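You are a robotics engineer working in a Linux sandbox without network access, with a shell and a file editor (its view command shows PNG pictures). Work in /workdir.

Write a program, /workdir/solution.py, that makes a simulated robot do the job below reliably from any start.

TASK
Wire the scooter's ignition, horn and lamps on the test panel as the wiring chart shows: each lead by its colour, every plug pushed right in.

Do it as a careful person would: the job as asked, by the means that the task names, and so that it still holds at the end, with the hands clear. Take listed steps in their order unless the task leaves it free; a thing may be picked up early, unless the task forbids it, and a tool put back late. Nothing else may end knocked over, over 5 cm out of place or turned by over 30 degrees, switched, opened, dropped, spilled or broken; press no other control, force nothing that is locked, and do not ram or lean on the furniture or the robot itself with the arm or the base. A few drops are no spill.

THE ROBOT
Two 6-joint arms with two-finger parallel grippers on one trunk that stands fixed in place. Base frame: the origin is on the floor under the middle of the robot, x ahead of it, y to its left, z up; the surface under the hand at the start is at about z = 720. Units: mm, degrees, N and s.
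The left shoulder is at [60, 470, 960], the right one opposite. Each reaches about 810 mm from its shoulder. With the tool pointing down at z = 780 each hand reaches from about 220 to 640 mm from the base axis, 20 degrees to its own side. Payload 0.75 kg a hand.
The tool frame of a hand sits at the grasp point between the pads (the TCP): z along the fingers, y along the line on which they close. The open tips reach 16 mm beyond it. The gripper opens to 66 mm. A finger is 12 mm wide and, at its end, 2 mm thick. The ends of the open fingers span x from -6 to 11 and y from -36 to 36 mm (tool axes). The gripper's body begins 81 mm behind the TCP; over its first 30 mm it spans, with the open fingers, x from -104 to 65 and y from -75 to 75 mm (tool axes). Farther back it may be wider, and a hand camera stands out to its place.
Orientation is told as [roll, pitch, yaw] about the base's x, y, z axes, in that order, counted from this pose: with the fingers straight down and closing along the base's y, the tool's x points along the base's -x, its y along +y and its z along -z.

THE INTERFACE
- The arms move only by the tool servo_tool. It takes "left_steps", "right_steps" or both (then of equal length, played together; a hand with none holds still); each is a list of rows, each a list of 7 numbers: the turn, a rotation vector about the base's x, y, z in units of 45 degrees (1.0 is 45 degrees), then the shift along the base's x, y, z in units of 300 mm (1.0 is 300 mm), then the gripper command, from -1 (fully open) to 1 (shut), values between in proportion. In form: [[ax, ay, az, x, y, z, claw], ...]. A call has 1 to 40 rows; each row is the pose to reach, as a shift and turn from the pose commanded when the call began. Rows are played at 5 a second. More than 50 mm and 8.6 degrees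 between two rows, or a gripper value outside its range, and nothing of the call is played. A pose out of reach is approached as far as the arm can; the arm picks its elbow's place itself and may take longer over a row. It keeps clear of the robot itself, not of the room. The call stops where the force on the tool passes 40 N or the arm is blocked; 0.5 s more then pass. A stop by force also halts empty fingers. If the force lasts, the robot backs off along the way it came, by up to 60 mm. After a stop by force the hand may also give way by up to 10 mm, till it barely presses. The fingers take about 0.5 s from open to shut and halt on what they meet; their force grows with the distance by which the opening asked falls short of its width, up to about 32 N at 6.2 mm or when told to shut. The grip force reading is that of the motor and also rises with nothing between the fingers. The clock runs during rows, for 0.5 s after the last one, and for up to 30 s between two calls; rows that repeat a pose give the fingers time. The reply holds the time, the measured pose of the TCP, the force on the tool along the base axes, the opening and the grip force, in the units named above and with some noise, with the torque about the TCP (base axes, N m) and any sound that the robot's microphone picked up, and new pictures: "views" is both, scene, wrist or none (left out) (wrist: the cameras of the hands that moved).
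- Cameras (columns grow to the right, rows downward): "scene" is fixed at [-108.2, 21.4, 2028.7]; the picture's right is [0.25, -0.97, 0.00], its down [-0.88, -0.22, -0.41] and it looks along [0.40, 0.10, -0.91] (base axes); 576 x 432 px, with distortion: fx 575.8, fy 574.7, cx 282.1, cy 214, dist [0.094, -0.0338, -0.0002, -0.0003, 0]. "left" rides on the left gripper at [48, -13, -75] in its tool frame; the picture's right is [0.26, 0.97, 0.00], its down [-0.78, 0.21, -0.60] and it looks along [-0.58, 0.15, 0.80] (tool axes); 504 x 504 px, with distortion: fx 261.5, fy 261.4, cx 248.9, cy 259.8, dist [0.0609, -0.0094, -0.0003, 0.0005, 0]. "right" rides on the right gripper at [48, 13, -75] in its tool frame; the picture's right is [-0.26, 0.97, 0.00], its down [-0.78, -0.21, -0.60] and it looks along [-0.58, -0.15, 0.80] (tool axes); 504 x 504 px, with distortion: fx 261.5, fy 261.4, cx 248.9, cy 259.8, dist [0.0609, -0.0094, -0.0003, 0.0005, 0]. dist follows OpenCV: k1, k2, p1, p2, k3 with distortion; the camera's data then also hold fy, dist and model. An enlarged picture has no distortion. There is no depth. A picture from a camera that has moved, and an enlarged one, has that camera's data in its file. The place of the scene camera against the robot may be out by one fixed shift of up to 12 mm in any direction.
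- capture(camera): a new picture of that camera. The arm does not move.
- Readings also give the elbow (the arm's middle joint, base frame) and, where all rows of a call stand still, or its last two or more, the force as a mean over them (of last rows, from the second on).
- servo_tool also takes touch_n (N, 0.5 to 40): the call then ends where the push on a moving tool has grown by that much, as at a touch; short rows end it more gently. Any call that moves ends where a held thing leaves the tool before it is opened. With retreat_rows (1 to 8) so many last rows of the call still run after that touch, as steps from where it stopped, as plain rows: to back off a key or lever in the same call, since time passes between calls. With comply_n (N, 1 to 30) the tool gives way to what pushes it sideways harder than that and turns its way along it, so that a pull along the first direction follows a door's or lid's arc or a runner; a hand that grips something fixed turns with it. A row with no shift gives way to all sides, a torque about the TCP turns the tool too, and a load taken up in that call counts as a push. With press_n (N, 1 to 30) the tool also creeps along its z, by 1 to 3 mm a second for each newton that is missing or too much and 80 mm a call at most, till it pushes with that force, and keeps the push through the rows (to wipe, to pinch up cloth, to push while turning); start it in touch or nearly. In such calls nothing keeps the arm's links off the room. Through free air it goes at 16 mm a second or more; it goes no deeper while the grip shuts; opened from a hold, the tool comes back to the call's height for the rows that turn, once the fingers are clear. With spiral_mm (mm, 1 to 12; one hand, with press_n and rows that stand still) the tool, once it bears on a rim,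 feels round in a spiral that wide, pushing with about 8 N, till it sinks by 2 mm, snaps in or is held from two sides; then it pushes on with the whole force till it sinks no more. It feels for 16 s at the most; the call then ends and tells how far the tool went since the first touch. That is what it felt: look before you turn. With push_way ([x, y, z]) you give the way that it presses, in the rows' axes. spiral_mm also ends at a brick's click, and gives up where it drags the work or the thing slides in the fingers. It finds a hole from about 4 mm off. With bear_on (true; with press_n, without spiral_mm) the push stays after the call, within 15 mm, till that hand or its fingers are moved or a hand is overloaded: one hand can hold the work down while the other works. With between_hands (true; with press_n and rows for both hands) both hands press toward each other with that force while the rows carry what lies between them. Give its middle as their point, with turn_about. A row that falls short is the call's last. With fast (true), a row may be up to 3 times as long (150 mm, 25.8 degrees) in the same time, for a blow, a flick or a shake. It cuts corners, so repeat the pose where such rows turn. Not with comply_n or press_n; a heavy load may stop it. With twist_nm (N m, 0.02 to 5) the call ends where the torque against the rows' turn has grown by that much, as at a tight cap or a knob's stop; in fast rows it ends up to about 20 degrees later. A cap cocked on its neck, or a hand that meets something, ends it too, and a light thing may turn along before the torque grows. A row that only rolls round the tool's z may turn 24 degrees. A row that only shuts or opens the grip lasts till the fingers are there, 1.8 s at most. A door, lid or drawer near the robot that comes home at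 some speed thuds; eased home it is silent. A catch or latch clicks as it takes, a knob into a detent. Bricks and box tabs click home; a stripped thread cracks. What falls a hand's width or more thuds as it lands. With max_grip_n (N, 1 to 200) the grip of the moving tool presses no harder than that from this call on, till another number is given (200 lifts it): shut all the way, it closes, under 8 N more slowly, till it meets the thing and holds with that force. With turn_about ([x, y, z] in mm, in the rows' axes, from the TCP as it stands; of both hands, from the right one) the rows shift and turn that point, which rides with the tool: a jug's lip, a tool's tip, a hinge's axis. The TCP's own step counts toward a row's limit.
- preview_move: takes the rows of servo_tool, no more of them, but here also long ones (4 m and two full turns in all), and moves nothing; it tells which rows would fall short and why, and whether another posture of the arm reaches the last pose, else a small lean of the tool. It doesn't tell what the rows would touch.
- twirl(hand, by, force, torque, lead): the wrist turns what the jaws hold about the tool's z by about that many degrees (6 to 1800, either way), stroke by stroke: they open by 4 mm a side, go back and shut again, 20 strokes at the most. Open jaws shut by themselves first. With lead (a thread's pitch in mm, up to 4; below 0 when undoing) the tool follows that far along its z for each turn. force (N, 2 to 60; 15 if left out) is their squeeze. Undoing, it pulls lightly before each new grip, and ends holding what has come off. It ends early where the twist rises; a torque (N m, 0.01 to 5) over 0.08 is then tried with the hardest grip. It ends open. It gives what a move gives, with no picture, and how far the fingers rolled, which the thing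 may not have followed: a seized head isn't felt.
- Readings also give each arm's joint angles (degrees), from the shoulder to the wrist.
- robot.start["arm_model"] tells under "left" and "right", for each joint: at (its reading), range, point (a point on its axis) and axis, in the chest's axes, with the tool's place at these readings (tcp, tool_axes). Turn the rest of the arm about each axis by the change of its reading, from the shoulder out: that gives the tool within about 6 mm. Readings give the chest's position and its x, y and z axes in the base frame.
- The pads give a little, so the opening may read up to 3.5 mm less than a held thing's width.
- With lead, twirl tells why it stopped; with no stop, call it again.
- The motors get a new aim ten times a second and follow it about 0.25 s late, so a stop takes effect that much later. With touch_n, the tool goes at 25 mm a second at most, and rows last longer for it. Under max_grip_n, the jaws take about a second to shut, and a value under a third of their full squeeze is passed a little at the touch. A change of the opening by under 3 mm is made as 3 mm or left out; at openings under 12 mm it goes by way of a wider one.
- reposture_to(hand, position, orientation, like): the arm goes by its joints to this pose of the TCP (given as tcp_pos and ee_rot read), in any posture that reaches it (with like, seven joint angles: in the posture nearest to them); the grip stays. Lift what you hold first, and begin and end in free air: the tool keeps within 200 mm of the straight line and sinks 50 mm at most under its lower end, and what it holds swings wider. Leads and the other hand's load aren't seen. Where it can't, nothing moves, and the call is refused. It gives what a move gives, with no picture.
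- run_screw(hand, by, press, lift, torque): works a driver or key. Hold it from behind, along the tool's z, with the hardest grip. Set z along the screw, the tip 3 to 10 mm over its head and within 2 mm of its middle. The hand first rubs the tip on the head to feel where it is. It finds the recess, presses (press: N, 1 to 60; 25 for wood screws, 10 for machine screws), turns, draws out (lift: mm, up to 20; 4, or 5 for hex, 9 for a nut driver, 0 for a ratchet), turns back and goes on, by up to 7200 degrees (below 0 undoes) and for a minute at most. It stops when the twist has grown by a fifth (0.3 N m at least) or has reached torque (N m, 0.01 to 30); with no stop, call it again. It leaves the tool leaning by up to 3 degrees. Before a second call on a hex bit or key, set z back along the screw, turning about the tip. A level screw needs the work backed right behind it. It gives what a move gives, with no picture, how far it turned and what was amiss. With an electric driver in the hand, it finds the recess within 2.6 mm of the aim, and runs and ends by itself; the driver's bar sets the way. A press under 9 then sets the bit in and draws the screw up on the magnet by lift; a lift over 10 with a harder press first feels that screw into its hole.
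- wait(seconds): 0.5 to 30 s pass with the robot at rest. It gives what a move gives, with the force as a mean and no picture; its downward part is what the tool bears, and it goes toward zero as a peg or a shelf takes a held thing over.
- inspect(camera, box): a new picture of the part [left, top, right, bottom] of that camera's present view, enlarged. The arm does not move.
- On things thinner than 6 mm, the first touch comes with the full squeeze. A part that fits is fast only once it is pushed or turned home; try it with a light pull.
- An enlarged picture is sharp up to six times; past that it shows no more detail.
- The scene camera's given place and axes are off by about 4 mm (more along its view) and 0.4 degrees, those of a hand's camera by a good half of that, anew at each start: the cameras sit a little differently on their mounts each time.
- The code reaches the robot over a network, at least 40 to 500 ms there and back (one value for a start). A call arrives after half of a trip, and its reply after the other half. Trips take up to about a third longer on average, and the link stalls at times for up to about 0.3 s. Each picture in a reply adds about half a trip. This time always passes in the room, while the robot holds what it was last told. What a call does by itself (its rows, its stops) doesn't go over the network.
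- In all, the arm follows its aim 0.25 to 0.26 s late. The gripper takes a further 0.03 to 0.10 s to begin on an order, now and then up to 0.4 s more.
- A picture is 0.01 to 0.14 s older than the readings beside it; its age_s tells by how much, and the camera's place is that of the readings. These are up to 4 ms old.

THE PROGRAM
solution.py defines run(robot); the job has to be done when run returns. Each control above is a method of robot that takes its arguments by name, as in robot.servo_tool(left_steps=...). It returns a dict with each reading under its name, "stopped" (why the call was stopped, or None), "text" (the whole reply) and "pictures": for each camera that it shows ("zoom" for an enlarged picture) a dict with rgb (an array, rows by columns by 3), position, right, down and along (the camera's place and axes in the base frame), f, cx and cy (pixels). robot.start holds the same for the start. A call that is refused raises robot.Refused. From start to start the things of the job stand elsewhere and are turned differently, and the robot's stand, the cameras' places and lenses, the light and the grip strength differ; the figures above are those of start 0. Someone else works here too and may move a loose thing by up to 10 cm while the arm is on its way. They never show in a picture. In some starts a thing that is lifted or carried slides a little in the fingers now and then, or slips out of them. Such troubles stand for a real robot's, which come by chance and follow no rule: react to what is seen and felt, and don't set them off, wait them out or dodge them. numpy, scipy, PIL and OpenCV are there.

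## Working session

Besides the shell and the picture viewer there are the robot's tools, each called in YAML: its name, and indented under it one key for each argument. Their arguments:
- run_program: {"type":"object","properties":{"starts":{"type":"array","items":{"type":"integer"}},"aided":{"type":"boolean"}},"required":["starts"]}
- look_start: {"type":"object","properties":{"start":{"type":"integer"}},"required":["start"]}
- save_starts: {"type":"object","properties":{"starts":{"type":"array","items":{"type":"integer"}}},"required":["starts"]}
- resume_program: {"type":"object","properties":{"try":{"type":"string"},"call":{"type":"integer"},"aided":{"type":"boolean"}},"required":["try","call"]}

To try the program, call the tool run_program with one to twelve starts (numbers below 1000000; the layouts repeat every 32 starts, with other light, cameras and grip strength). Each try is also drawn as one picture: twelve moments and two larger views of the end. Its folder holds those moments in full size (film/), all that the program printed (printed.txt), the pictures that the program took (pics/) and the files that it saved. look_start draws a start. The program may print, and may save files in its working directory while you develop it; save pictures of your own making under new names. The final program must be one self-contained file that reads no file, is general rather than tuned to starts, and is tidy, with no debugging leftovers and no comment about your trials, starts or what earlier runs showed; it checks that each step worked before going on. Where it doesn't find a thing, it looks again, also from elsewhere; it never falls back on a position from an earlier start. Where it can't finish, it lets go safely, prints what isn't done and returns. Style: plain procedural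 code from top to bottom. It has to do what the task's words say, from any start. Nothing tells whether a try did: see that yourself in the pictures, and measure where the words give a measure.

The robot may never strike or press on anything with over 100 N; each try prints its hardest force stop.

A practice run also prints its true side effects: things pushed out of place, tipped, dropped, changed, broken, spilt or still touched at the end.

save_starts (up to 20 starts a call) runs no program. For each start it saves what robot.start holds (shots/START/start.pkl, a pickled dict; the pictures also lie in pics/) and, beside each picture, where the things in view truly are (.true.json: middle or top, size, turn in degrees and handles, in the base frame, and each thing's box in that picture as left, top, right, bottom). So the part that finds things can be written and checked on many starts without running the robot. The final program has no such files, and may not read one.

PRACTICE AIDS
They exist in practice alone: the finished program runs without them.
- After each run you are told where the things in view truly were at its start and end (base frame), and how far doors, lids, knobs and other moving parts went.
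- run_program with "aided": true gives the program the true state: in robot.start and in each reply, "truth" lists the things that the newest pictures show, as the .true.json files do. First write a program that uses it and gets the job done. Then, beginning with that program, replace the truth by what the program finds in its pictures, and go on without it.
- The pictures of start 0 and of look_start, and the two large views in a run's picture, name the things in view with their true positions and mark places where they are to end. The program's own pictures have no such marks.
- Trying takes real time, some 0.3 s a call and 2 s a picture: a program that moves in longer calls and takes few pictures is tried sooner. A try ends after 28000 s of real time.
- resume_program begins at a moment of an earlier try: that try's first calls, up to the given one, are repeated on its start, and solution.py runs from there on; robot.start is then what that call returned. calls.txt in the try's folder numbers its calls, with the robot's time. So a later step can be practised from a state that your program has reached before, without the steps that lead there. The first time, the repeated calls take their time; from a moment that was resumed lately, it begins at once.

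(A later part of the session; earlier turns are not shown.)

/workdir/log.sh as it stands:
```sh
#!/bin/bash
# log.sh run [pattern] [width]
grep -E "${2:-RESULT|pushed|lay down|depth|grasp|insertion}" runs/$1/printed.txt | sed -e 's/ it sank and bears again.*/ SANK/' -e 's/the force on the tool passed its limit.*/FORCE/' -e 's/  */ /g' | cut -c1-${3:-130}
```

```bash
cd /workdir && cat panel.py plug.py
```

```text
# ---------------------------------------------------------------- the panel
# Places on the panel are counted from its middle at the level of the sockets: x away from the robot, y to the left.

# Socket: x, y and the type size of the word printed in front of it.
SOCKETS = {
    'MAGNETO IGN': (1, 162, 11.6), 'MAGNETO LIGHT': (1, 122, 11.35), 'COIL IGN': (1, 62, 11.6),
    'COIL STOP': (1, 22, 10.05), 'HORN HORN': (1, -50, 9.2), 'HEADLAMP HEAD': (1, -140, 9.7),
    'SWITCH IN': (-67, 115, 12.65), 'SWITCH STOP': (-67, 75, 10.05), 'SWITCH HORN': (-67, 35, 9.2),
    'SWITCH HEAD': (-67, -5, 9.7), 'SWITCH TAIL': (-67, -45, 12.7), 'TAIL LAMP TAIL': (-67, -115, 12.7)}
CAPTIONS = {
    'MAGNETO': (-28, 141.9, 11.35), 'COIL': (-28, 42, 14.1), 'HORN': (-28, -50, 11.35),
    'HEADLAMP': (-28, -140, 11.7), 'SWITCH': (-95, 35, 12.7), 'TAIL LAMP': (-95, -135, 14.1)}
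PLATE_HALF, PLATE_Z, BOARD_Z, SOCKET_HEIGHT = (105, 195), -20.0, -36.0, 768.0

# Letter: advance and pen strokes, in hundredths of the type size.
GLYPHS = {
    'A': (72, "11 6 33 63 39 63 61 6, 22 23 50 23"),
    'C': (72, "62 51 53 61 39 64 19 56 12 35 19 13 39 5 54 9 63 19"),
    'D': (72, "14 6 14 63 38 63 56 54 61 35 56 15 38 6 14 6"),
    'E': (67, "56 63 14 63 14 6 57 6, 14 35 53 35"),
    'G': (78, "64 52 54 62 39 64 19 56 12 35 19 13 39 5 54 7 65 13 65 31 46 31"),
    'H': (72, "14 6 14 63, 58 6 58 63, 14 35 58 35"),
    'I': (28, "14 6 14 63"),
    'L': (61, "14 63 14 6 52 6"),
    'M': (83, "13 6 13 63 21 63 42 6 62 63 70 63 70 6"),
    'N': (72, "13 6 13 63 17 63 55 6 59 6 59 63"),
    'O': (78, "39 5 19 13 12 35 19 56 39 64 59 56 66 35 59 13 39 5"),
    'P': (67, "14 6 14 63 42 63 56 55 56 38 42 30 14 30"),
    'R': (72, "14 6 14 63 45 63 59 56 59 40 45 32 14 32, 42 32 59 6"),
    'S': (67, "54 54 45 63 33 64 20 62 13 51 20 40 46 32 56 20 48 8 33 5 19 8 11 17"),
    'T': (61, "7 63 54 63, 30 63 30 6"),
    'W': (94, "9 63 26 6 47 63 68 6 85 63"),
    ' ': (28, "")}


def lettering(word, x, y, size):
    lines, pen = [], 0
    for before, letter in zip(' ' + word, word):
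        pen -= {'TA': 7, 'TO': 2}.get(before + letter, 0)
        advance, strokes = GLYPHS[letter]
        lines += [np.array(s.split(), float).reshape(-1, 2) + [pen, 0] for s in strokes.split(',') if s]
        pen += advance
    return [np.c_[x - 0.07 + (s[:, 1] - 34.5) * size / 100, y - (s[:, 0] - pen / 2) * size / 100] for s in lines]


def draw_mark(centre, half, lines, width):
    n = np.round((np.array(half) + 4) * 12).astype(int)
    ink = np.zeros(2 * n + 1, np.uint8)
    points = [np.round(((s - centre[:2]) * 12 + n)[:, ::-1] * 16).astype(np.int32) for s in lines]
    cv2.polylines(ink, points, False, 255, round(width * 12), cv2.LINE_AA, 4)
    return dict(centre=np.array(centre, float), half=np.array(half), ink=ink.astype(np.float32))


def draw_marks():
    """The socket rings and pieces of the printed words: the landmarks by which a camera finds its place."""
    angles = np.radians(np.arange(0, 361, 15))
    ring = 2.55 * np.c_[np.cos(angles), np.sin(angles)]
    marks = [draw_mark((x, y, 0), (5, 5), [ring + [x, y]], 0.85) for x, y, _ in SOCKETS.values()]
    words = [(name.split()[-1], x - 14, y, size, 0) for name, (x, y, size) in SOCKETS.items()]
    for word, x, y, size, z in words + [(name, *place, PLATE_Z) for name, place in CAPTIONS.items()]:
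        lines = lettering(word, x, y, size)
        across = np.vstack(lines)[:, 1]
        cuts = np.linspace(across.min() - 2.5, across.max() + 2.5, max(1, round((np.ptp(across) + 5) / 17)) + 1)
        marks += [draw_mark((x, (a + b) / 2, z), (0.345 * size + 1, (b - a) / 2), lines, 0.13 * size) for a, b in zip(cuts, cuts[1:])]
    return marks


# ---------------------------------------------------------------- pictures

def camera_frame(pic):
    u, _, vt = np.linalg.svd(np.array([pic['right'], pic['down'], pic['along']], float).T)
    return frame(u @ vt, pic['position'])


def pixels(pic, points, T=None):
    T = pic['T'] if T is None else T
    c = (np.asarray(points, float) - T[:3, 3]) @ T[:3, :3]
    return c[..., :2] / np.maximum(c[..., 2:], 1.0) * pic['f'] + [pic['cx'], pic['cy']]


def flatten(pic, image, centre, half, k, T=None):
    """A level patch as if seen from straight above, k pixels to the mm; rows run along x, columns along y."""
    n = np.round(np.array(half) * k).astype(int)
    K = np.array([[pic['f'], 0, pic['cx']], [0, pic['f'], pic['cy']], [0, 0, 1]])
    plane = np.array([[0, 1 / k, centre[0] - n[0] / k], [1 / k, 0, centre[1] - n[1] / k], [0, 0, centre[2]], [0, 0, 1]])
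    H = K @ inv(pic['T'] if T is None else T)[:3] @ plane
    patch = cv2.warpPerspective(image, H, (2 * n[1] + 1, 2 * n[0] + 1), flags=cv2.INTER_LINEAR | cv2.WARP_INVERSE_MAP)
    patch[H[2, 0] * np.arange(2 * n[1] + 1) + H[2, 1] * np.arange(2 * n[0] + 1)[:, None] + H[2, 2] < 1] = 0
    return patch


def peak(score):
    """Offset of the best match from the middle of a score map, and its score."""
    i, j = np.unravel_index(np.argmax(score), score.shape)
    if not (0 < i < score.shape[0] - 1 and 0 < j < score.shape[1] - 1):
        return np.zeros(2), 0.0
    s = score[i - 1:i + 2, j - 1:j + 2].astype(float)
    mixed = (s[2, 2] + s[0, 0] - s[0, 2] - s[2, 0]) / 4
    curve = np.array([[s[0, 1] + s[2, 1] - 2 * s[1, 1], mixed], [mixed, s[1, 0] + s[1, 2] - 2 * s[1, 1]]])
    step = -np.linalg.pinv(curve) @ [(s[2, 1] - s[0, 1]) / 2, (s[1, 2] - s[1, 0]) / 2]
    return np.array([i, j]) + step.clip(-1, 1) - np.array(score.shape) // 2, s[1, 1]


def match_mark(pic, grey, T, mark, reach, k):
    """Scores of a landmark at all places within reach of where it is expected; None if it cannot be in view."""
    uv = pixels(pic, mark['centre'] + np.array([[0, 0, 0], [1, 0, 0], [0, 1, 0]]), T)
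    J = (uv[1:] - uv[0]).T
    scale = np.linalg.svd(J, compute_uv=False)
    margin = (reach - 5) * scale[0]
    if (mark['centre'] - T[:3, 3]) @ T[:3, 2] < 30 or scale[1] < 0.45:
        return None
    if np.any(uv[0] < -margin) or np.any(uv[0] > np.array(grey.shape[::-1]) + margin):
        return None
    blur = inv(J.T @ J) + np.eye(2) * (0.5 if reach > 8 else 0.15) ** 2
    grid = np.stack(np.mgrid[-3 * k:3 * k + 1, -3 * k:3 * k + 1], -1) / k
    kernel = np.exp(-0.5 * np.einsum('abi,ij,abj->ab', grid, inv(blur), grid))
    skip, middle, n = 12 // k, np.array(mark['ink'].shape) // 2, np.round(mark['half'] * k).astype(int)
    ink = cv2.GaussianBlur(mark['ink'], (0, 0), 4 / k)[middle[0] % skip::skip, middle[1] % skip::skip]
    low, high = middle // skip - n, middle // skip + n + 1
    template = cv2.filter2D(ink, -1, kernel)[low[0]:high[0], low[1]:high[1]]
    patch = flatten(pic, grey, mark['centre'], (n + round(reach * k)) / k, k, T)
    return np.nan_to_num(cv2.matchTemplate(patch, template, cv2.TM_CCOEFF_NORMED)).clip(-1, 1)


def sight_marks(pic, grey, T, reach):
    """Landmarks found in a picture: their places on the panel, and their pixels."""
    k = 2 if reach > 8 else 3 if reach > 3 else 6
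    maps = [(mark['centre'], match_mark(pic, grey, T, mark, reach, k)) for mark in state['marks']]
    maps = [(centre, score) for centre, score in maps if score is not None]
    shift = np.zeros(2)
    if reach > 8 and maps:
        votes = sum(cv2.dilate((score - 0.5).clip(0) ** 2, np.ones((13, 13))) for _, score in maps)
        i, j = np.unravel_index(np.argmax(cv2.GaussianBlur(votes, (0, 0), 2)), votes.shape)
        maps = [(centre, np.pad(score, 14)[i:i + 29, j:j + 29]) for centre, score in maps]
        shift = (np.array([i, j]) - np.array(votes.shape) // 2) / k
    found = [(centre, *peak(score)) for centre, score in maps]
    found = [(centre, centre + np.r_[shift + offset / k, 0]) for centre, offset, best in found if best > (0.6 if reach > 3 else 0.75)]
    found = np.reshape(found, (-1, 2, 3))
    return found[:, 0], pixels(pic, found[:, 1], T)


def locate(pic, spread, reach):
    """Fit the camera's pose to the landmarks. Gives the pose, the root of its weight and the count of landmarks that agree."""
    grey = pic['rgb'].astype(np.float32).mean(2)
    prior = np.linalg.cholesky(inv(spread)).T
    v = np.zeros(6)
    for r in [reach] + [r for r in (7, 3, 1.5) if r < reach]:
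        places, uv = sight_marks(pic, grey, pic['T'] @ nudge(v), r)
        if len(places) < 2:
            return None, None, 0
        noise = np.hypot(0.25, 0.08 * pic['f'] / norm(places - pic['T'][:3, 3], axis=1))[:, None]

        def misses(v):
            return ((pixels(pic, places, pic['T'] @ nudge(v)) - uv) / noise).ravel()

        for tolerance in np.repeat([40, 12, 4] if r >= 3 else [4, 2.5], 3):
            distance = norm(misses(v).reshape(-1, 2), axis=1)
            weight = np.repeat(1 / np.sqrt(1 + (distance / tolerance) ** 4), 2)
            A = jacobian(misses, v, [0.01] * 6) * weight[:, None]
            v = v - np.linalg.lstsq(np.vstack([A, prior]), np.r_[weight * misses(v), prior @ v], rcond=None)[0]
    u, s, vt = np.linalg.svd(A, full_matrices=False)
    pull = -u.T @ (weight * misses(v))
    return pic['T'] @ nudge(v), (s[:, None] * vt, pull), int((distance < 3).sum())


def look(hand, box=(0, 0, 504, 504), need=3):
    """Take a picture with a hand's camera, and correct the calibration by the landmarks in it."""
    pic = dict(state['robot'].inspect(camera=hand, box=[int(b) for b in box])['pictures']['zoom'], hand=hand)
    arm = state[hand]
    q = arm['q'] = inverse(hand, camera_frame(pic) @ inv(arm['mount']))
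    rest = np.arange(len(state['x']))[arm_part(hand)][REST]
    fade = np.ones(len(state['x']))
    fade[rest] = min(nearness(hand, q), 0.98)
    state['x'], state['P'] = state['x'] * fade, state['P'] * np.outer(fade, fade)
    state['P'][rest, rest] += (1 - fade[rest] ** 2) * ARM_SPREAD[REST] ** 2
    state['P'][:6, :6] += np.diag([0, 0, 0.02, 0.15, 0.15, 0]) ** 2
    arm['seen_at'] = q

    def camera(x):
        return true_tool(hand, q, x) @ tool_camera(hand, x)

    pic['T'] = camera(state['x'])
    A = jacobian(lambda x: twist(inv(pic['T']) @ camera(x)), state['x'], [0.01] * len(state['x']))
    spread = A @ state['P'] @ A.T
    doubt = np.sqrt(np.trace(spread[:3, :3])) * np.radians(1) * (pic['T'][2, 3] + 100) + np.sqrt(np.trace(spread[3:, 3:]))
    reach = float(np.clip(2 * doubt + 3, 6, 70))
    T, weight, pic['marks'] = locate(pic, spread * 4, reach)
    if pic['marks'] >= (need if reach < 15 else 6 if reach < 35 else 10):
        calibrate(hand, lambda x: weight[0] @ twist(inv(T) @ camera(x)) - weight[1])
        pic['T'] = camera(state['x'])
    else:
        pic['marks'] = 0
    return pic


def panel_from_afar():
    """The rough place of the blue-grey panel in the scene camera's picture, in the base frame."""
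    pic = state['robot'].inspect(camera='scene', box=[0, 0, 576, 432])['pictures']['zoom']
    rgb = cv2.GaussianBlur(pic['rgb'].astype(np.float32), (0, 0), 1)
    blue = np.clip((rgb[..., 2] + rgb[..., 1] - 2 * rgb[..., 0]) / (rgb.sum(2) + 60), -0.1, 0.1)
    centre, k = np.array([500, 0, SOCKET_HEIGHT + PLATE_Z]), 0.25
    plan = flatten(pic, blue, centre, (500, 700), k, camera_frame(pic))
    grid = np.stack(np.mgrid[-40:41, -62:63], -1) / k
    best = (-1, None)
    for yaw in range(-20, 21, 4):
        inside = np.all(np.abs(grid @ turn([0, 0, yaw])[:2, :2]) < PLATE_HALF, -1)
        offset, score = peak(cv2.matchTemplate(plan, inside.astype(np.float32), cv2.TM_CCOEFF_NORMED))
        if score > best[0]:
            best = score, np.r_[0, 0, yaw, centre[:2] + offset / k, SOCKET_HEIGHT]
    return best[1]


# ---------------------------------------------------------------- outlines

def sample(image, uv):
    uv = uv.astype(np.float32).reshape(len(uv), -1, 2)
    return cv2.remap(image, uv, None, cv2.INTER_LINEAR)


def spaced(lines):
    """Points along lines given as (start, end, count), and the lines' directions there."""
    return np.array([(a + (b - a) * s, unit(b - a)) for a, b, n in lines for s in (np.arange(n) + 0.7) / (n + 0.4)]).transpose(1, 0, 2)


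def find_edges(pic, points, ways, reach):
    """The strongest edges within reach mm of the given edge points: pixels, normals, strengths and pixels to the mm."""
    uv = pixels(pic, points)
    along = pixels(pic, points + ways) - uv
    along /= norm(along, axis=1)[:, None] + 1e-9
    normal = along[:, ::-1] * [1, -1]
    scale = pic['f'] / norm(points.mean(0) - pic['T'][:3, 3])
    reach = max(reach * scale, 1.2)
    offsets = np.arange(-np.ceil(reach) - 3, np.ceil(reach) + 3.1, 0.5)
    across = uv[:, None] + normal[:, None] * offsets[:, None]
    image = np.sqrt(pic['rgb'].astype(np.float32))
    profile = np.mean([sample(image, across + along[:, None] * s * scale) for s in (-0.6, -0.3, 0, 0.3, 0.6)], 0)
    slope = norm(gaussian_filter1d(profile, 1.5, axis=1, order=1), axis=2)
    crest = (slope[:, 1:-1] >= slope[:, 2:]) & (slope[:, 1:-1] > slope[:, :-2])
    i = (np.sqrt(slope[:, 1:-1]) * crest * np.exp(-0.7 * (offsets[1:-1] / reach) ** 2)).argmax(1) + 1
    a, b, c = (slope[np.arange(len(i)), i + k] for k in (-1, 0, 1))
    shift = offsets[i] + np.clip(0.25 * (a - c) / (a - 2 * b + c - 1e-9), -0.5, 0.5)
    return uv + normal * shift[:, None], normal, b, scale


def fit_outline(pics, outline, P, spread, reaches):
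    """Fit a thing's pose to its edges in the pictures. Gives the pose and the share of its edges that were met."""
    v, prior = np.zeros(6), 1 / np.array(spread, float)
    for reach in reaches:
        pose, seen = P @ nudge(v), []
        for pic in pics:
            points, ways = outline(apply(inv(pose), pic['T'][:3, 3]))
            seen.append((pic, points, *find_edges(pic, apply(pose, points), ways @ pose[:3, :3].T, reach)))

        def misses(v):
            return np.concatenate([((pixels(pic, apply(P @ nudge(v), points)) - uv) * normal).sum(1) / np.hypot(0.3, 0.06 * scale)
                                   for pic, points, uv, normal, _, scale in seen])

        clear = np.clip(np.concatenate([s[4] for s in seen]) / 0.2 - 0.3, 0, 1)
        for tolerance in np.array([5, 3, 2]) * max(reach, 0.6):
            weight = clear / np.sqrt(1 + (misses(v) / tolerance) ** 4)
            A = np.vstack([jacobian(misses, v, [0.01] * 6) * weight[:, None], np.diag(prior)])
            v = v - np.linalg.lstsq(A, np.r_[weight * misses(v), prior * v], rcond=None)[0]
    return P @ nudge(v), float(np.mean(clear / (1 + (misses(v) / 1.6) ** 4)))


def finger_outline(eye):
    corners = np.array([[12.2, 47.2, -6], [8.9, 33.35, 16], [-1.4, 33.25, 16], [-9.3, 35.45, -6]])
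    return spaced([(a * [1, s, 1], b * [1, s, 1], n) for s in (-1, 1) for a, b, n in zip(corners, corners[1:], (8, 5, 8))])


def find_fingers(hand, pics):
    """Correct the camera's place on the hand by the open fingertips, which stay dark in all the pictures."""
    dark = np.max([cv2.GaussianBlur(pic['rgb'], (0, 0), 0.6).mean(2) for pic in pics], 0).clip(0, 100).astype(np.float32)
    pic = dict(pics[0], rgb=cv2.merge([dark] * 3), T=state[hand]['mount'])
    points, ways = finger_outline(None)
    outward = np.cross(ways, points - pic['T'][:3, 3]) * np.sign(points[:, 1:2])
    outward /= norm(outward, axis=1)[:, None]
    shifts = np.mgrid[-8:8.1:0.7, -8:8.1:0.7, -8:8.1:2].reshape(3, -1).T @ pic['T'][:3, :3].T
    outer, inner = (sample(dark, pixels(pic, shifts[:, None] + points + s * outward)) for s in (1, -1))
    start = frame(p=shifts[np.abs((outer - inner).mean(1)).argmax()])
    P, share = fit_outline([pic], finger_outline, start, [0.3] * 3 + [3] * 3, [1, 0.7, 0.5])
    if share > 0.5:
        tip = apply(inv(pic['T']) @ P, FINGERTIP)
        calibrate(hand, lambda x: (apply(inv(tool_camera(hand, x)), FINGERTIP) - tip) / [0.2, 0.2, 0.7])
    note(hand, 'fingers', share, state['x'][arm_part(hand)][:24], state['x'][:6])  # DEBUG


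# ---------------------------------------------------------------- plugs
# A plug's frame sits in the middle of its eight-sided body, z toward the pin, x out of one of the flats.

RADIUS, BODY, PIN_TIP, TAIL = 6.5, 12.5, 26.5, 22.5
FINGERTIP = np.array([3.7, 0.0, 16.0])
HUES = {'red': (3, 10, 0.5), 'yellow': (48, 7, 0.6), 'green': (131, 25, 0.35), 'blue': (221, 11, 0.45), 'purple': (284, 25, 0.35)}
HOPS = [s * np.array(hop) for s in (-1, 1) for hop in [(0, 18, 0, 0, 0, 0), (0, 36, 0, 0, 0, 0), (0, 0, 0, 8, 0, 0), (0, 0, 0, 0, 0, 3.5), (0, 0, 0, 0, 0, 7)]]


def colour_map(rgb, colour):
    """How much each pixel looks like a lead of this colour, from 0 to 1."""
    hue, saturation, value = cv2.split(cv2.cvtColor(cv2.GaussianBlur(rgb, (0, 0), 0.7).astype(np.float32) / 255, cv2.COLOR_RGB2HSV))
    if colour == 'white':
        return np.clip((0.26 - saturation) / 0.08, 0, 1) * np.clip((value - 0.42) / 0.2, 0, 1)
    middle, width, least = HUES[colour]
    return (np.clip((width - np.abs(wrap(hue - middle))) / 4 + 0.5, 0, 1) * np.clip((saturation - least) / 0.15 + 0.5, 0, 1)
            * np.clip((value - 0.1) / 0.08, 0, 1))


def heading_of(v):
    return np.degrees(np.arctan2(v[1], v[0]))


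def plug_frame(centre, axis, up=UP):
    side = unit(np.cross(axis, up + np.array([1e-6, 2e-6, 0])))
    return frame(np.c_[np.cross(side, axis), side, axis], centre)


def lying_plug(x, y, z, heading):
    return plug_frame((x, y, z), zyz(heading, 90)[:, 2])


def plug_outline(eye):
    """The edges of a plug that are seen from this place in its frame."""
    flats = np.array([zyz(45 * i, 90)[:, 2] for i in range(8)])
    corners = RADIUS * (flats + np.roll(flats, -1, 0)) / (1 + np.sqrt(0.5))
    facing = flats @ eye - RADIUS > 0.08 * norm(eye)
    end = BODY * UP
    lines = [(corners[i] - end, corners[i] + end, 8) for i in range(8) if facing[i] or facing[i - 7]]
    lines += [(corners[i - 1] + s * end, corners[i] + s * end, 3) for i in range(8) for s in (-1, 1)
              if facing[i] or (s * eye[2] - BODY > 0.35 * norm(eye) and s > 0)]
    side = unit(np.cross(UP, eye))
    for s, length, wide, narrow in ((-1, TAIL - BODY, 4.4, 2.5), (1, PIN_TIP - BODY - 3, 1.5, 1.5)):
        hidden = max(0, BODY - s * eye[2]) / max(norm(eye[:2]), 1) * RADIUS / length
        if hidden < 0.6:
            for base, top in ((k * wide * side + s * end, k * narrow * side + s * (BODY + length) * UP) for k in (-1, 1)):
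                lines.append((base + (top - base) * hidden, top, 3))
            lines += [(PIN_TIP * UP - 0.3 * side, PIN_TIP * UP + 0.3 * side, 2)] * (s > 0)
    return spaced(lines or [(corners[i - 1] - end, corners[i] - end, 3) for i in range(8)])


def plug_likeness(pic, tint, centres, axes):
    """For many poses at once: how much of the plug's shape has the colour, less how much of its surroundings has."""
    inside = [(a, b, 0) for a in (-10, -5, 0, 5, 10) for b in (-5, 0, 5)] + [(-16, 2, 0), (-16, -2, 0), (-20, 0, 0), (-24, 0, 0)]
    outside = [(a, s * b, c) for s in (-1, 1) for a, b, c in
               [(-9, 9.5, 0), (-3, 9.5, 0), (3, 9.5, 0), (9, 9.5, 0), (-16, 6.5, -1), (-21, 5.5, -1), (15, 3.5, 1), (15, 5.5, 1)]]
    a, b, beyond = np.array(inside + outside, float).T[:, :, None]
    view = centres - pic['T'][:3, 3]
    view /= norm(view, axis=1)[:, None]
    side = np.cross(axes, view)
    side /= norm(side, axis=1)[:, None] + 1e-9
    cap = np.cross(view, side) * RADIUS * np.abs((axes * view).sum(1))[:, None]
    values = sample(tint, pixels(pic, centres[:, None] + a * axes[:, None] + b * side[:, None] + beyond * cap[:, None]))
    return values[:, :len(inside)].mean(1) - values[:, len(inside):].mean(1)


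def match_plug(pics, colour, P, spread, sway):
    """The pose near P whose shape fits the colour best. spread: how far its middle may be off (3 x 3); sway: its direction."""
    random = np.random.default_rng(0)
    tints = [cv2.GaussianBlur(colour_map(pic['rgb'], colour), (0, 0), 0.8 * pic['f'] / norm(P[:3, 3] - pic['T'][:3, 3])) for pic in pics]
    guesses = np.r_[P[:3, 3], P[:3, 2]] + np.c_[random.normal(size=(3000, 3)) @ spread, random.normal(size=(3000, 3)) * sway]
    for size in (1.5, 1.0, 0.6, 0.3, 0):
        guesses[:, 3:] /= norm(guesses[:, 3:], axis=1)[:, None]
        scores = np.mean([plug_likeness(pic, tint, guesses[:, :3], guesses[:, 3:]) for pic, tint in zip(pics, tints)], 0)
        best = guesses[np.argsort(-scores)[:40]]
        guesses = np.repeat(best, 25, 0) + random.normal(size=(1000, 6)) * size * [1, 1, 1, 0.08, 0.08, 0.08]
    middle = best[:8].mean(0)
    return plug_frame(middle[:3], unit(middle[3:]), P[:3, 0]), scores.max()


def fit_plug(pic, P, rounds=3):
    """Fit a plug's edges, starting at P and hopping on from the best fit so far. Gives the pose and the share of edges met."""
    spread = (10, 10, 15, 4, 4, 4)
    best = P, 0
    for hops in [[np.zeros(6)]] + [HOPS] * rounds:
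        start = best[0] if best[1] > 0.55 else P
        facing = plug_frame(start[:3, 3], start[:3, 2], pic['T'][:3, 3] - start[:3, 3])
        fits = [fit_outline([pic], plug_outline, facing @ nudge(hop) @ nudge([0, 0, roll, 0, 0, 0]), spread, [2.2, 1.4, 0.8])
                for hop in hops for roll in (-15, 0, 15)]
        fits = [fit for fit in fits if abs(unit(fit[0][:3, 3] - pic['T'][:3, 3]) @ fit[0][:3, 2]) < 0.88]
        fits = [fit_outline([pic], plug_outline, pose, spread, [1.2, 0.7, 0.4]) for pose, _ in sorted(fits, key=lambda fit: -fit[1])[:3]]
        before, best = best[1], max(fits + [best], key=lambda fit: fit[1])
        if best[1] > 0.88 or best[1] < before + 0.01:
            break
    return best


def spot_plugs(pic, colour):
    """Rough poses of whatever in the picture may be a plug of this colour, the likeliest first."""
    centre, half = np.array([-45, 0, PLATE_Z]), np.array([200, 480])
    plan = flatten(pic, colour_map(pic['rgb'], colour), centre, half, 1)
    blobs = cv2.GaussianBlur(plan, (0, 0), 4.5) - cv2.GaussianBlur(plan, (0, 0), 13)
    tops = np.argwhere((blobs > 0.2) & (blobs == cv2.dilate(blobs, np.ones((21, 21)))))
    found = []
    for top in sorted(tops, key=lambda top: -blobs[tuple(top)])[:10]:
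        place = centre + np.r_[top - half, 0]
        ray = unit(place - pic['T'][:3, 3])
        found.append(match_plug([pic], colour, frame(p=place), 3 * np.eye(3) + 12 * np.outer(ray, ray), (10, 10, 3)))
    return [P for P, score in sorted(found, key=lambda fit: -fit[1]) if score > 0.5]
```

```bash
cd /workdir && ls runs | tail -20; ./log.sh $(ls -d runs/028*33* | head -1) "RESULT|grasp|pushed|rest|STOP \[|SHORT|LOST|short|Error|unseen|Not done|tow|refused|options|insertion" 230 | head -150
```

```text
018_start30
018_start7
019_start2
019_start7
020_start2
021_start2
022_start2
023_start2
024_start1
024_start2
025_start2
026_start2
027_start30
027_start5
028_start33
028_start35
028_start38
028_start45
028_start49
028_start55grep: runs/runs/028_start33/printed.txt: No such file or directory
```

```bash
cd /workdir && ./log.sh 028_start33 "RESULT|grasp|pushed|rest|STOP \[|SHORT|LOST|short|Error|unseen|Not done|tow|refused|options|insertion" 210 | head -170
```

```text
 53.6 l options ((3.71, left), (8.94, left)) | 69 253 140 q -7 47 46 -1 89 -2 g 66.0
 53.6 l grasp 3.71 (32, 50, 0, 0) [62.8 252.4 -28.7] -89.75 | 69 253 140 q -7 47 46 -1 89 -2 g 66.0
 70.8 l insertion 0.00 25 | 63 265 7 q 8 57 61 -42 74 -68 g 12.6
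 96.5 l pushed A 3 [0.5 0.3 -6.1] 5 4 [0.1 -0.0 -9.1] 9 9 [0.1 0.0 -10.1] 11 13 [-0.2 0.5 -10.9] 14 17 [-0.7 0.6 -13.5] 14 * 20 [-0.7 0.3 -14.8] 17 * | -11 156 24 q -35 38 106 83 44 -131 g 12.6
 100.0 l short -0.35 | -19 150 42 q -36 35 107 80 45 -129 g 25.6
RESULT red MAGNETO IGN True
 105.6 l options ((5.28, left)) | 73 257 143 q -6 35 68 -2 64 -2 g 65.7
 105.6 l grasp 5.28 (24, 56, -7, 1.40) [100.0 229.2 -28.1] -16.32 | 73 257 143 q -6 35 68 -2 64 -2 g 65.7
 127.4 l insertion 0.08 20 | 90 232 9 q -5 43 87 -33 24 -146 g 12.7
 156.7 l pushed A 3 [0.5 0.2 -4.7] 8 4 [0.7 -0.2 -8.0] 7 9 [-0.1 -0.1 -9.6] 16 13 [0.1 0.0 -9.9] 18 17 [0.2 0.2 -10.3] 21 20 [0.1 0.3 -10.6] 24 22 [0.3 0.6 -11.2] 26 | -9 58 25 q -45 45 94 83 51 -128 g 12.7
 160.4 l short 3.53 | -19 54 40 q -46 43 95 81 52 -126 g 25.7
 180.1 l pushed A 12 [1.7 1.0 30.4] 13 17 [0.7 0.8 29.8] 17 22 [0.5 0.6 29.3] 24 25 [0.6 0.6 28.8] 27 27 [0.6 0.6 27.8] 27 * 28 [0.6 0.6 27.6] 30 * | -5 60 44 q -45 43 95 85 51 -129 g 6.0
 183.8 l short 0.02 | -14 55 63 q -46 40 96 83 52 -128 g 26.1
RESULT red COIL IGN True
 189.3 l options ((1.75, left), (1.27, left)) | 30 255 143 q -7 36 64 -2 82 -2 g 66.0
 189.3 l grasp 1.75 (32, 50, 0, 0) [20.6 252.8 -28.3] -89.66 | 30 255 143 q -7 36 64 -2 82 -2 g 66.0
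 207.6 l insertion 0.27 15 | 23 262 11 q 8 49 77 -44 67 -62 g 12.7
 226.3 l pushed B 3 [-0.3 -0.4 -7.2] 4 9 [-1.7 -0.8 -14.2] 7 * 13 [-1.9 -0.7 -14.8] 12 * | -9 119 23 q -37 38 105 86 39 -127 g 12.7
 229.9 l short -0.26 | -18 116 41 q -38 35 106 83 40 -125 g 25.7
RESULT yellow MAGNETO LIGHT True
 235.2 l options ((4.10, left)) | -18 250 151 q -8 26 80 -1 75 -2 g 65.7
 235.2 l grasp 4.10 (32, 56, 24, 0) [-16.7 214.6 -22.9] 161.52 | -18 250 151 q -8 26 80 -1 75 -2 g 65.7
 249.2 l insertion 0.00 25 | -12 217 14 q -6 51 65 -17 82 27 g 12.7
 277.5 l pushed C 3 [0.9 0.3 -5.2] 7 4 [0.9 0.1 -8.3] 7 9 [0.5 0.1 -9.9] 11 13 [0.9 0.0 -10.7] 17 17 [0.2 0.0 -14.6] 16 * 20 [0.3 0.1 -14.6] 18 * | -75 111 22 q -46 37 110 80 52 -138 g 12.7
 281.0 l short -0.27 | -82 105 39 q -48 34 111 77 53 -135 g 25.7
RESULT yellow SWITCH IN True
 286.8 l options ((0.81, left), (0.89, left)) | -62 252 144 q -9 19 94 -1 70 -2 g 65.8
 286.8 l grasp 0.89 (32, 50, 0, 0) [-69.6 253.0 -27.9] -89.84 | -62 252 144 q -9 19 94 -1 70 -2 g 65.8
 303.9 l insertion 0.00 25 | -68 263 10 q 9 37 104 -49 59 -49 g 12.3
 334.6 l pushed A 3 [0.8 -0.4 -4.8] 8 4 [0.6 -0.3 -8.1] 8 9 [0.7 0.1 -9.2] 12 13 [0.5 0.3 -10.1] 16 17 [0.1 -0.3 -10.6] 19 20 [-0.2 -0.1 -11.3] 21 22 [-0.4 0.2 -13.5] 20 | -77 70 24 q -50 39 103 72 54 -131 g 12
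 338.5 l short 1.25 | -85 63 43 q -51 37 103 69 56 -129 g 25.6
 350.9 l pushed A 12 [1.4 1.8 28.4] 14 17 [0.8 1.9 28.3] 14 * 22 [1.0 1.8 28.1] 22 * | -70 74 45 q -49 37 103 71 55 -130 g 5.6
 354.5 l short 0.60 | -81 69 64 q -51 34 104 69 56 -128 g 25.7
 376.1 l pushed A 12 [1.7 1.0 27.5] 12 17 [0.7 0.8 26.4] 16 22 [0.6 1.0 26.3] 22 25 [0.7 1.1 26.3] 26 27 [1.0 1.0 26.2] 29 28 [1.1 1.0 26.1] 30 28 [1.4 1.1 26.1] 31 | -70 73 43 q -49 37 103 72 54 -130 g 6.2
 379.7 l short -0.45 | -77 67 63 q -50 34 104 70 56 -128 g 26.3
RESULT white SWITCH STOP True
 385.3 l options ((0.80, left)) | -106 250 155 q -11 10 104 -1 68 -2 g 66.0
 385.3 l grasp 0.80 (32, 50, 7, 0) [-117.7 210.1 -19.8] 138.02 | -106 250 155 q -11 10 104 -1 68 -2 g 66.0
 401.0 l insertion 0.10 20 | -116 208 22 q -16 28 105 -4 55 30 g 12.7
 424.0 l pushed B 9 [-8.7 -9.7 -20.7] 29 | -19 13 17 q -48 49 83 66 53 -113 g 12.6
 428.8 l short None | -42 15 6 q -50 48 85 63 54 -111 g 25.2
 443.7 l options ((inf, left)) | -38 34 159 q -32 28 77 -1 62 -2 g 66.0
RESULT white COIL STOP False
 452.3 l options ((15.97, right), (inf, left)) | -232 296 270 q -7 -21 115 -1 86 -9 g 66.0
 452.3 r grasp 15.97 (24, 50, -7, 1.40) [62.8 -253.1 -29.8] 90.27 | 39 -298 124 q 32 37 71 -2 41 2 g 66.0
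 468.7 r tow [-150.0 -80.0 70.0] | 59 -264 6 q 24 63 49 41 52 90 g 12.7
 472.0 r insertion 5.94 40 | -147 -77 73 q 49 52 59 41 52 90 g 12.7
 477.5 r insertion 6.03 45 | -7 -59 58 q 53 63 43 -17 25 22 g 12.7
 507.3 r pushed C 3 [-1.6 0.9 -4.6] 5 4 [-0.9 1.0 -6.0] 7 5 [-0.2 1.0 -8.1] 6 9 [-0.2 1.2 -8.2] 8 13 [-1.5 1.5 -8.2] 12 17 [-1.1 1.2 -8.7] 18 20 [-1.8 1.5 -11.1] 21 22 [-8.8 1.5 -20.2] 2 | -13 -64 17 q 51 64 52
 508.3 r LOST | -13 -64 17 q 51 64 52 -8 11 8 g 0.0
 510.1 r LOST | -13 -65 31 q 51 62 52 -8 13 8 g 0.0
 528.1 l options ((1.81, left), (14.62, right)) | -234 297 270 q -6 -21 115 -1 86 -9 g 66.0
 533.7 l grasp 1.81 (32, 50, -24, 0) [1.5 -49.9 17.5] 151.53 | -235 297 270 q -6 -21 115 -1 86 -9 g 66.0
 548.5 l insertion 0.45 0 | -11 -47 29 q -46 45 86 71 29 -97 g 12.7
 568.2 l pushed C 3 [-0.0 0.6 -8.3] 0 9 [-5.5 4.3 -19.5] 4 | -7 -44 18 q -46 49 75 50 40 -83 g 0.0
 569.2 l LOST | -7 -44 18 q -46 49 75 50 40 -83 g 0.0
 571.0 l LOST | -6 -45 37 q -46 47 75 48 42 -80 g 0.0
 593.3 l options ((12.49, left)) | 6 35 140 q -20 44 56 -31 78 80 g 65.5
 593.3 l grasp 12.49 (32, 120, 0, 0) [49.0 -65.7 7.4] 120.62 | 6 35 140 q -20 44 56 -31 78 80 g 65.5
 609.9 l insertion inf 0 | 45 -59 47 q -31 55 54 -20 47 36 g 12.3
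 609.9 l rest 7.31 50 ([-150.0 160.0 -28.5], 75.00) | 45 -59 47 q -31 55 54 -20 47 36 g 12.3
 628.6 l insertion inf -130 | -151 150 8 q -44 38 102 36 69 35 g 12.9
 628.6 l rest inf None None | -151 150 8 q -44 38 102 36 69 35 g 12.9
 651.1 l options ((2.95, left)) | -155 143 155 q -28 9 105 -2 68 58 g 65.8
 651.1 l grasp 2.95 (32, 61, 0, 0) [-145.7 150.9 -26.6] 94.47 | -155 143 155 q -28 9 105 -2 68 58 g 65.8
 665.0 l insertion 0.60 -5 | -146 145 12 q -35 32 102 17 61 37 g 12.7
 699.4 l pushed C 3 [0.3 -0.2 -4.9] 6 4 [0.2 -0.0 -7.6] 6 9 [-0.2 0.2 -9.1] 12 13 [-0.1 0.4 -10.1] 15 17 [-0.1 0.3 -11.5] 16 20 [-0.6 0.4 -12.9] 17 * 22 [-0.6 0.4 -14.0] 18 * | -11 -49 20 q -50 50 90 106 42 -13
 702.9 l short 0.08 | -23 -49 35 q -51 47 92 104 42 -135 g 25.7
RESULT green HORN HORN True
 738.2 l options ((inf, left)) | -134 -7 138 q -43 29 78 -1 75 -2 g 65.7
RESULT green SWITCH HORN False
 746.9 l options ((4.97, right), (5.90, right)) | -230 297 268 q -6 -20 115 -1 85 -9 g 65.7
 746.9 r grasp 5.90 (32, 50, -7, 0) [21.0 -253.6 -27.2] 88.21 | -9 -277 128 q 37 40 61 -2 62 1 g 65.9
 763.0 r insertion 1.37 15 | 22 -263 10 q 26 54 68 47 43 84 g 12.7
 795.8 r pushed C 3 [0.4 0.4 -4.3] 6 4 [0.5 0.4 -7.6] 8 9 [-0.3 0.9 -9.4] 12 13 [-0.2 1.0 -10.2] 16 17 [-0.4 1.2 -11.1] 18 20 [-0.7 1.4 -12.5] 21 22 [-0.5 1.2 -13.2] 22 | -9 -142 24 q 55 57 65 -67 30 90 g 12.7
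 799.4 r short 1.78 | -20 -146 41 q 55 53 69 -67 30 91 g 25.7
 814.2 r pushed C 12 [0.2 0.6 27.5] 11 17 [-0.2 0.7 27.3] 15 22 [-0.5 0.6 26.6] 21 * 25 [0.1 0.9 25.6] 23 * | -5 -141 42 q 54 55 66 -71 29 94 g 6.9
 817.7 r short 0.01 | -15 -143 61 q 55 51 70 -72 29 94 g 25.9
RESULT blue HEADLAMP HEAD True
 822.3 l options ((15.77, right)) | -232 298 268 q -6 -21 116 -1 85 -9 g 65.7
 822.3 r grasp 15.77 (32, 105, 0, 0) [-24.2 -225.0 -25.4] -168.98 | -55 -274 155 q 39 30 74 -1 59 2 g 65.9
 836.3 r insertion inf 0 | -29 -225 17 q 47 47 75 -29 35 56 g 12.6
 836.3 r rest 11.47 50 ([-150.0 -240.0 -28.5], 120.00) | -29 -225 17 q 47 47 75 -29 35 56 g 12.6
 852.5 r insertion inf -130 | -142 -249 7 q 33 46 86 46 57 63 g 12.7
 852.5 r rest 10.24 50 ([-150.0 -160.0 -28.5], 105.00) | -142 -249 7 q 33 46 86 46 57 63 g 12.7
 865.2 r insertion inf -130 | -143 -173 7 q 42 47 83 53 43 79 g 12.9
 865.2 r rest 9.57 50 ([-150.0 -160.0 -28.5], 105.00) | -143 -173 7 q 42 47 83 53 43 79 g 12.9
 877.8 r insertion 5.60 45 | -148 -170 10 q 42 46 84 53 43 79 g 12.9
 908.5 r pushed A 3 [-3.3 -0.3 -13.9] 2 9 [0.0 0.4 -17.7] 6 13 [-1.2 0.2 -17.9] 10 17 [-1.9 0.2 -18.4] 10 20 [-2.3 0.2 -18.9] 14 22 [-2.4 0.1 -18.9] 14 | -74 -12 17 q 60 66 46 -29 20 33 g 12.7
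 914.2 r short None | -81 -19 35 q 60 61 52 -31 18 34 g 25.7
 926.6 l options ((9.11, left)) | -232 298 268 q -6 -21 116 -1 85 -9 g 65.7
 935.0 l grasp 9.11 (32, 90, 0, 0) [-52.9 -3.0 10.1] 133.75 | -232 298 268 q -6 -21 116 -1 85 -9 g 65.7
 949.0 l insertion inf 0 | -54 -2 49 q -36 39 80 -3 50 9 g 12.7
 949.0 l rest 4.62 50 ([-150.0 -40.0 -28.5], 30.00) | -54 -2 49 q -36 39 80 -3 50 9 g 12.7
 966.8 l insertion inf -130 | -159 -48 10 q -63 46 84 46 64 57 g 12.9
 966.8 l rest 3.74 50 ([-150.0 -40.0 -28.5], 30.00) | -159 -48 10 q -63 46 84 46 64 57 g 12.9
 978.3 l insertion inf -130 | -159 -48 10 q -63 46 84 45 64 57 g 12.7
 978.3 l rest 3.70 50 ([-150.0 -40.0 -28.5], 30.00) | -159 -48 10 q -63 46 84 45 64 57 g 12.7
 993.2 l insertion 0.00 25 | -164 -48 8 q -64 46 84 45 64 57 g 12.9
1001.6 l insertion inf -130 | -78 -8 60 q -56 43 84 58 64 -116 g 12.7
1001.6 l rest 4.49 50 ([-150.0 -40.0 -28.5], 30.00) | -78 -8 60 q -56 43 84 58 64 -116 g 12.7
1021.2 l options ((3.19, left)) | -145 -50 148 q -48 34 66 0 82 -3 g 65.8
1021.2 l grasp 3.19 (32, 56, 0, 0) [-148.6 -40.8 -28.2] 60.18 | -145 -50 148 q -48 34 66 0 82 -3 g 65.8
1036.8 l insertion 0.05 25 | -153 -50 9 q -59 55 62 28 84 50 g 12.7
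1064.8 l pushed A 3 [0.7 -0.3 -5.5] 5 4 [0.6 -0.3 -8.5] 9 9 [0.6 0.2 -10.1] 12 13 [0.2 0.2 -12.6] 12 17 [-0.1 0.3 -14.8] 15 * 20 [-0.0 0.3 -14.9] 20 * | -75 -9 21 q -57 50 84 67 64 -127 g 12.7
1068.5 l short -0.49 | -83 -17 39 q -58 48 84 65 66 -125 g 25.7
RESULT blue SWITCH HEAD True
1079.4 l options ((2.69, right), (1.57, right)) | -230 294 268 q -6 -20 115 -1 86 -10 g 65.8
1079.4 r grasp 2.69 (32, 56, 0, 0) [-69.3 -252.7 -27.7] 89.89 | -65 -249 130 q 42 46 49 -2 84 2 g 66.0
1097.9 r insertion 0.54 20 | -69 -261 9 q 32 44 86 43 40 90 g 12.7
1122.4 r pushed A 3 [-0.1 0.7 -7.4] 4 9 [0.9 0.3 -10.5] 13 13 [-0.3 0.3 -13.6] 12 * 17 [-0.4 0.7 -14.6] 15 * | -79 -118 20 q 62 53 78 -92 30 115 g 12.7
1126.1 r short 0.16 | -88 -122 32 q 63 50 81 -91 31 115 g 25.7
RESULT purple TAIL LAMP TAIL True
1131.2 l options ((12.98, right)) | -232 295 268 q -6 -20 115 -2 86 -10 g 65.8
1131.2 r grasp 12.98 (24, 61, -24, 1.40) [-99.2 -210.5 -25.4] -161.27 | -101 -233 155 q 46 40 55 -2 82 3 g 65.8
1144.5 r insertion 2.54 25 | -94 -214 13 q 38 66 38 24 87 8 g 12.7
1172.1 r pushed B 3 [0.2 0.5 -4.7] 7 4 [-0.1 0.7 -7.5] 7 9 [-0.5 1.1 -9.4] 11 13 [-0.6 1.2 -9.5] 14 17 [-1.0 1.5 -10.1] 19 20 [-2.9 2.5 -13.4] 19 22 [-3.2 2.7 -15.0] 21 | -82 -52 19 q 65 61 63 -96 30 116 g 12.6
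1177.4 r short 4.67 | -96 -57 32 q 66 57 69 -97 30 118 g 25.6
1200.2 r pushed B 12 [0.2 0.8 30.4] 13 17 [-1.0 0.9 29.5] 17 22 [-1.3 0.8 28.5] 24 25 [-1.3 0.9 28.2] 27 27 [-1.3 0.8 27.8] 28 28 [-1.3 1.1 27.6] 29 28 [-1.5 0.8 27.2] 30 | -77 -51 41 q 64 59 67 -111 30 130 g 7
1204.2 r short 2.54 | -87 -57 57 q 65 55 73 -113 31 132 g 26.4
1227.0 r pushed B 12 [0.2 0.1 29.1] 12 17 [-0.4 0.5 29.2] 18 22 [-0.4 0.7 29.0] 24 25 [-0.4 0.7 29.0] 24 27 [-0.4 0.7 28.9] 26 28 [-0.7 0.9 28.8] 30 28 [-0.7 1.1 28.7] 29 | -78 -51 42 q 64 59 70 -125 32 140 g 6
1231.0 r short 2.71 | -88 -57 56 q 64 56 75 -127 33 142 g 25.7
1253.7 r pushed B 12 [0.2 -0.3 28.9] 13 17 [0.1 0.2 28.7] 20 22 [-0.2 0.6 28.6] 22 25 [-0.3 0.8 28.4] 26 27 [-0.4 0.9 28.0] 28 28 [-0.5 1.1 27.7] 30 28 [-0.6 1.2 27.6] 32 | -78 -51 40 q 63 60 71 -133 34 145 g 7
1257.7 r short 2.50 | -87 -56 54 q 64 57 75 -133 35 146 g 26.3
1278.3 r pushed B 12 [-0.4 0.7 27.8] 9 17 [-0.7 1.0 27.9] 12 22 [-0.6 1.2 27.7] 20 25 [-0.9 1.3 27.4] 26 27 [-1.2 1.4 27.2] 25 28 [-1.6 1.4 27.1] 26 | -79 -52 39 q 63 61 73 -138 36 149 g 10.1
1282.4 r short 2.96 | -91 -60 52 q 64 57 78 -139 38 151 g 26.3
1300.9 l options ((2.20, left)) | -232 295 268 q -6 -20 115 -2 86 -10 g 65.8
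1311.0 l grasp 2.20 (32, 50, -96, 0) [-67.4 -45.8 15.6] 93.85 | -232 295 268 q -6 -20 115 -2 86 -10 g 65.8
1328.2 l insertion 0.17 20 | -75 -53 26 q -58 65 47 47 88 -114 g 13.0
1329.7 l SHORT [-75.6 -48.2 58.8] | -74 -53 27 q -58 63 50 49 85 -114 g 12.9
1354.1 l pushed B 3 [0.9 -0.1 -4.6] 6 4 [0.9 0.0 -7.7] 6 9 [0.4 -0.2 -9.0] 12 13 [0.1 -0.0 -9.5] 15 17 [0.0 -0.1 -9.8] 17 20 [0.2 0.0 -10.5] 19 22 [-0.1 0.1 -12.5] 21 | -75 -49 26 q -56 49 76 53 59 -107 g 12.7
1358.2 l short 2.46 | -84 -54 46 q -57 47 76 51 61 -106 g 25.7
1378.5 l pushed B 12 [0.8 0.9 28.3] 10 17 [-0.1 1.4 28.2] 15 22 [-0.6 2.1 27.6] 21 25 [-0.3 2.0 27.0] 25 27 [-0.4 1.9 26.6] 29 * 28 [-0.5 1.7 26.5] 29 * | -70 -45 44 q -56 47 77 54 61 -109 g 6.5
1382.0 l short 0.56 | -77 -48 64 q -57 45 77 53 63 -109 g 25.5
1404.4 l pushed B 12 [1.8 1.1 26.9] 14 17 [0.6 1.3 27.1] 16 22 [0.2 1.5 26.9] 22 25 [-0.3 1.8 26.5] 25 27 [-0.3 1.9 26.5] 27 28 [-0.3 2.0 26.2] 29 28 [-0.2 2.0 26.1] 30 | -69 -45 44 q -56 48 75 54 63 -110 g 6.4
1407.9 l short 0.44 | -77 -51 62 q -57 46 75 53 65 -109 g 26.3
RESULT purple SWITCH TAIL True
1443.1 l unseen (SWITCH IN, SWITCH HEAD) () | -37 148 192 q -15 21 81 -16 74 72 g 66.0
1447.5 l options ((inf, left)) | -38 68 184 q -30 24 79 1 65 -3 g 66.0
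RESULT white COIL STOP False
1452.4 l options ((14.38, left)) | -79 -67 168 q -44 34 65 -1 67 -2 g 66.0
1452.4 l grasp 14.38 (21, 50, -24, 2.90) [-50.6 -89.2 -9.1] -73.64 | -79 -67 168 q -44 34 65 -1 67 -2 g 66.0
1478.6 l LOST | -59 -80 14 q -34 57 56 -34 65 -140 g 0.0
1489.5 l options ((inf, left)) | -77 -70 169 q -44 37 59 -1 73 -2 g 65.7
RESULT green SWITCH HORN False
1523.5 l unseen (SWITCH IN, SWITCH HEAD) (COIL IGN, SWITCH TAIL) | -36 147 194 q -16 22 80 -15 74 72 g 65.7
1533.5 l short 0.93 | -20 58 40 q -43 38 101 81 40 -122 g 25.7
1556.1 l pushed B 12 [0.2 0.4 27.7] 13 17 [-0.7 0.3 27.0] 18 22 [-0.6 0.4 27.0] 24 25 [-0.7 0.5 27.0] 25 27 [-0.9 0.4 27.0] 29 28 [-1.0 0.5 26.9] 30 28 [-1.0 0.6 26.9] 30 | -5 62 44 q -41 38 98 80 40 -120 g 6.5
1559.7 l short None | -14 58 64 q -43 35 99 77 41 -118 g 25.6
1582.3 l pushed B 12 [2.3 0.9 30.2] 13 17 [1.6 1.7 30.0] 21 22 [1.5 1.8 29.9] 25 25 [1.5 1.9 29.9] 29 27 [1.6 2.0 29.8] 33 28 [1.6 2.0 29.8] 33 28 [1.6 2.0 29.8] 30 | -2 62 47 q -42 39 97 79 41 -118 g 4.7
1585.8 l short -1.34 | -9 58 66 q -43 36 98 77 42 -117 g 25.7
1591.8 l short 1.81 | -86 -50 41 q -59 47 80 60 61 -117 g 25.7
1614.3 l pushed B 12 [1.3 -0.5 29.1] 14 17 [-0.0 -0.2 29.0] 19 22 [0.1 -0.2 29.0] 24 25 [-0.3 0.1 28.6] 27 27 [-0.3 0.2 28.5] 32 28 [-0.4 0.3 28.4] 29 28 [-0.3 0.4 28.2] 31 | -72 -46 45 q -57 48 79 61 61 -118 g
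1617.8 l short 0.78 | -78 -47 64 q -58 45 80 59 63 -116 g 26.1
1639.9 l pushed B 12 [1.7 0.9 29.7] 14 17 [0.5 1.4 29.7] 18 22 [0.3 1.6 29.5] 25 25 [-0.0 1.8 29.5] 28 27 [0.1 1.9 29.5] 31 28 [0.3 1.7 29.3] 31 28 [0.3 1.7 29.2] 32 | -71 -46 46 q -58 49 78 63 63 -119 g 5.6
1643.5 l short 1.57 | -79 -49 65 q -59 46 79 62 65 -118 g 25.6
1665.6 l pushed B 12 [0.1 1.2 27.3] 12 17 [-0.3 1.6 27.4] 17 22 [-0.7 1.8 27.5] 22 25 [-0.6 1.9 27.4] 26 27 [-0.7 2.0 27.3] 29 28 [-0.9 2.0 27.1] 30 28 [-0.9 2.1 26.9] 30 | -72 -45 43 q -59 50 78 64 65 -121 g 6
1669.1 l short 1.13 | -81 -50 61 q -60 48 78 63 67 -119 g 25.6
1691.8 l pushed B 12 [0.9 0.3 27.1] 13 17 [-0.3 0.8 26.9] 16 22 [-0.6 1.1 26.7] 23 25 [-0.7 1.3 26.6] 26 27 [-0.8 1.4 26.6] 29 28 [-0.8 1.4 26.2] 30 28 [-0.9 1.3 26.1] 28 | -73 -46 42 q -59 51 77 66 66 -124 g 6
1695.3 l short 1.47 | -83 -51 60 q -60 49 78 65 68 -123 g 25.7
1702.1 l options ((inf, left)) | -36 66 188 q -29 24 78 -2 66 -2 g 65.8
RESULT white COIL STOP False
1736.8 l options ((inf, left)) | -131 -11 148 q -43 29 77 -1 75 -2 g 65.8
RESULT green SWITCH HORN False
1756.1 l options ((13.62, left)) | -59 -9 176 q -32 37 57 -16 84 68 g 65.8
1756.1 l grasp 13.62 (32, 120, 144, 0) [-66.6 -115.0 13.1] -159.62 | -59 -9 176 q -32 37 57 -16 84 68 g 65.8
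1796.9 l options ((2.08, left)) | -135 -74 143 q -49 28 79 1 60 -2 g 65.8
1796.9 l grasp 2.08 (32, 50, -180, 0) [-67.5 -45.1 14.4] 16.18 | -135 -74 143 q -49 28 79 1 60 -2 g 65.8
1816.5 l insertion 0.20 20 | -79 -48 26 q -58 49 81 64 59 -118 g 13.1
1819.8 l SHORT [-74.6 -48.5 58.5] | -80 -48 29 q -58 49 79 60 60 -115 g 12.6
```

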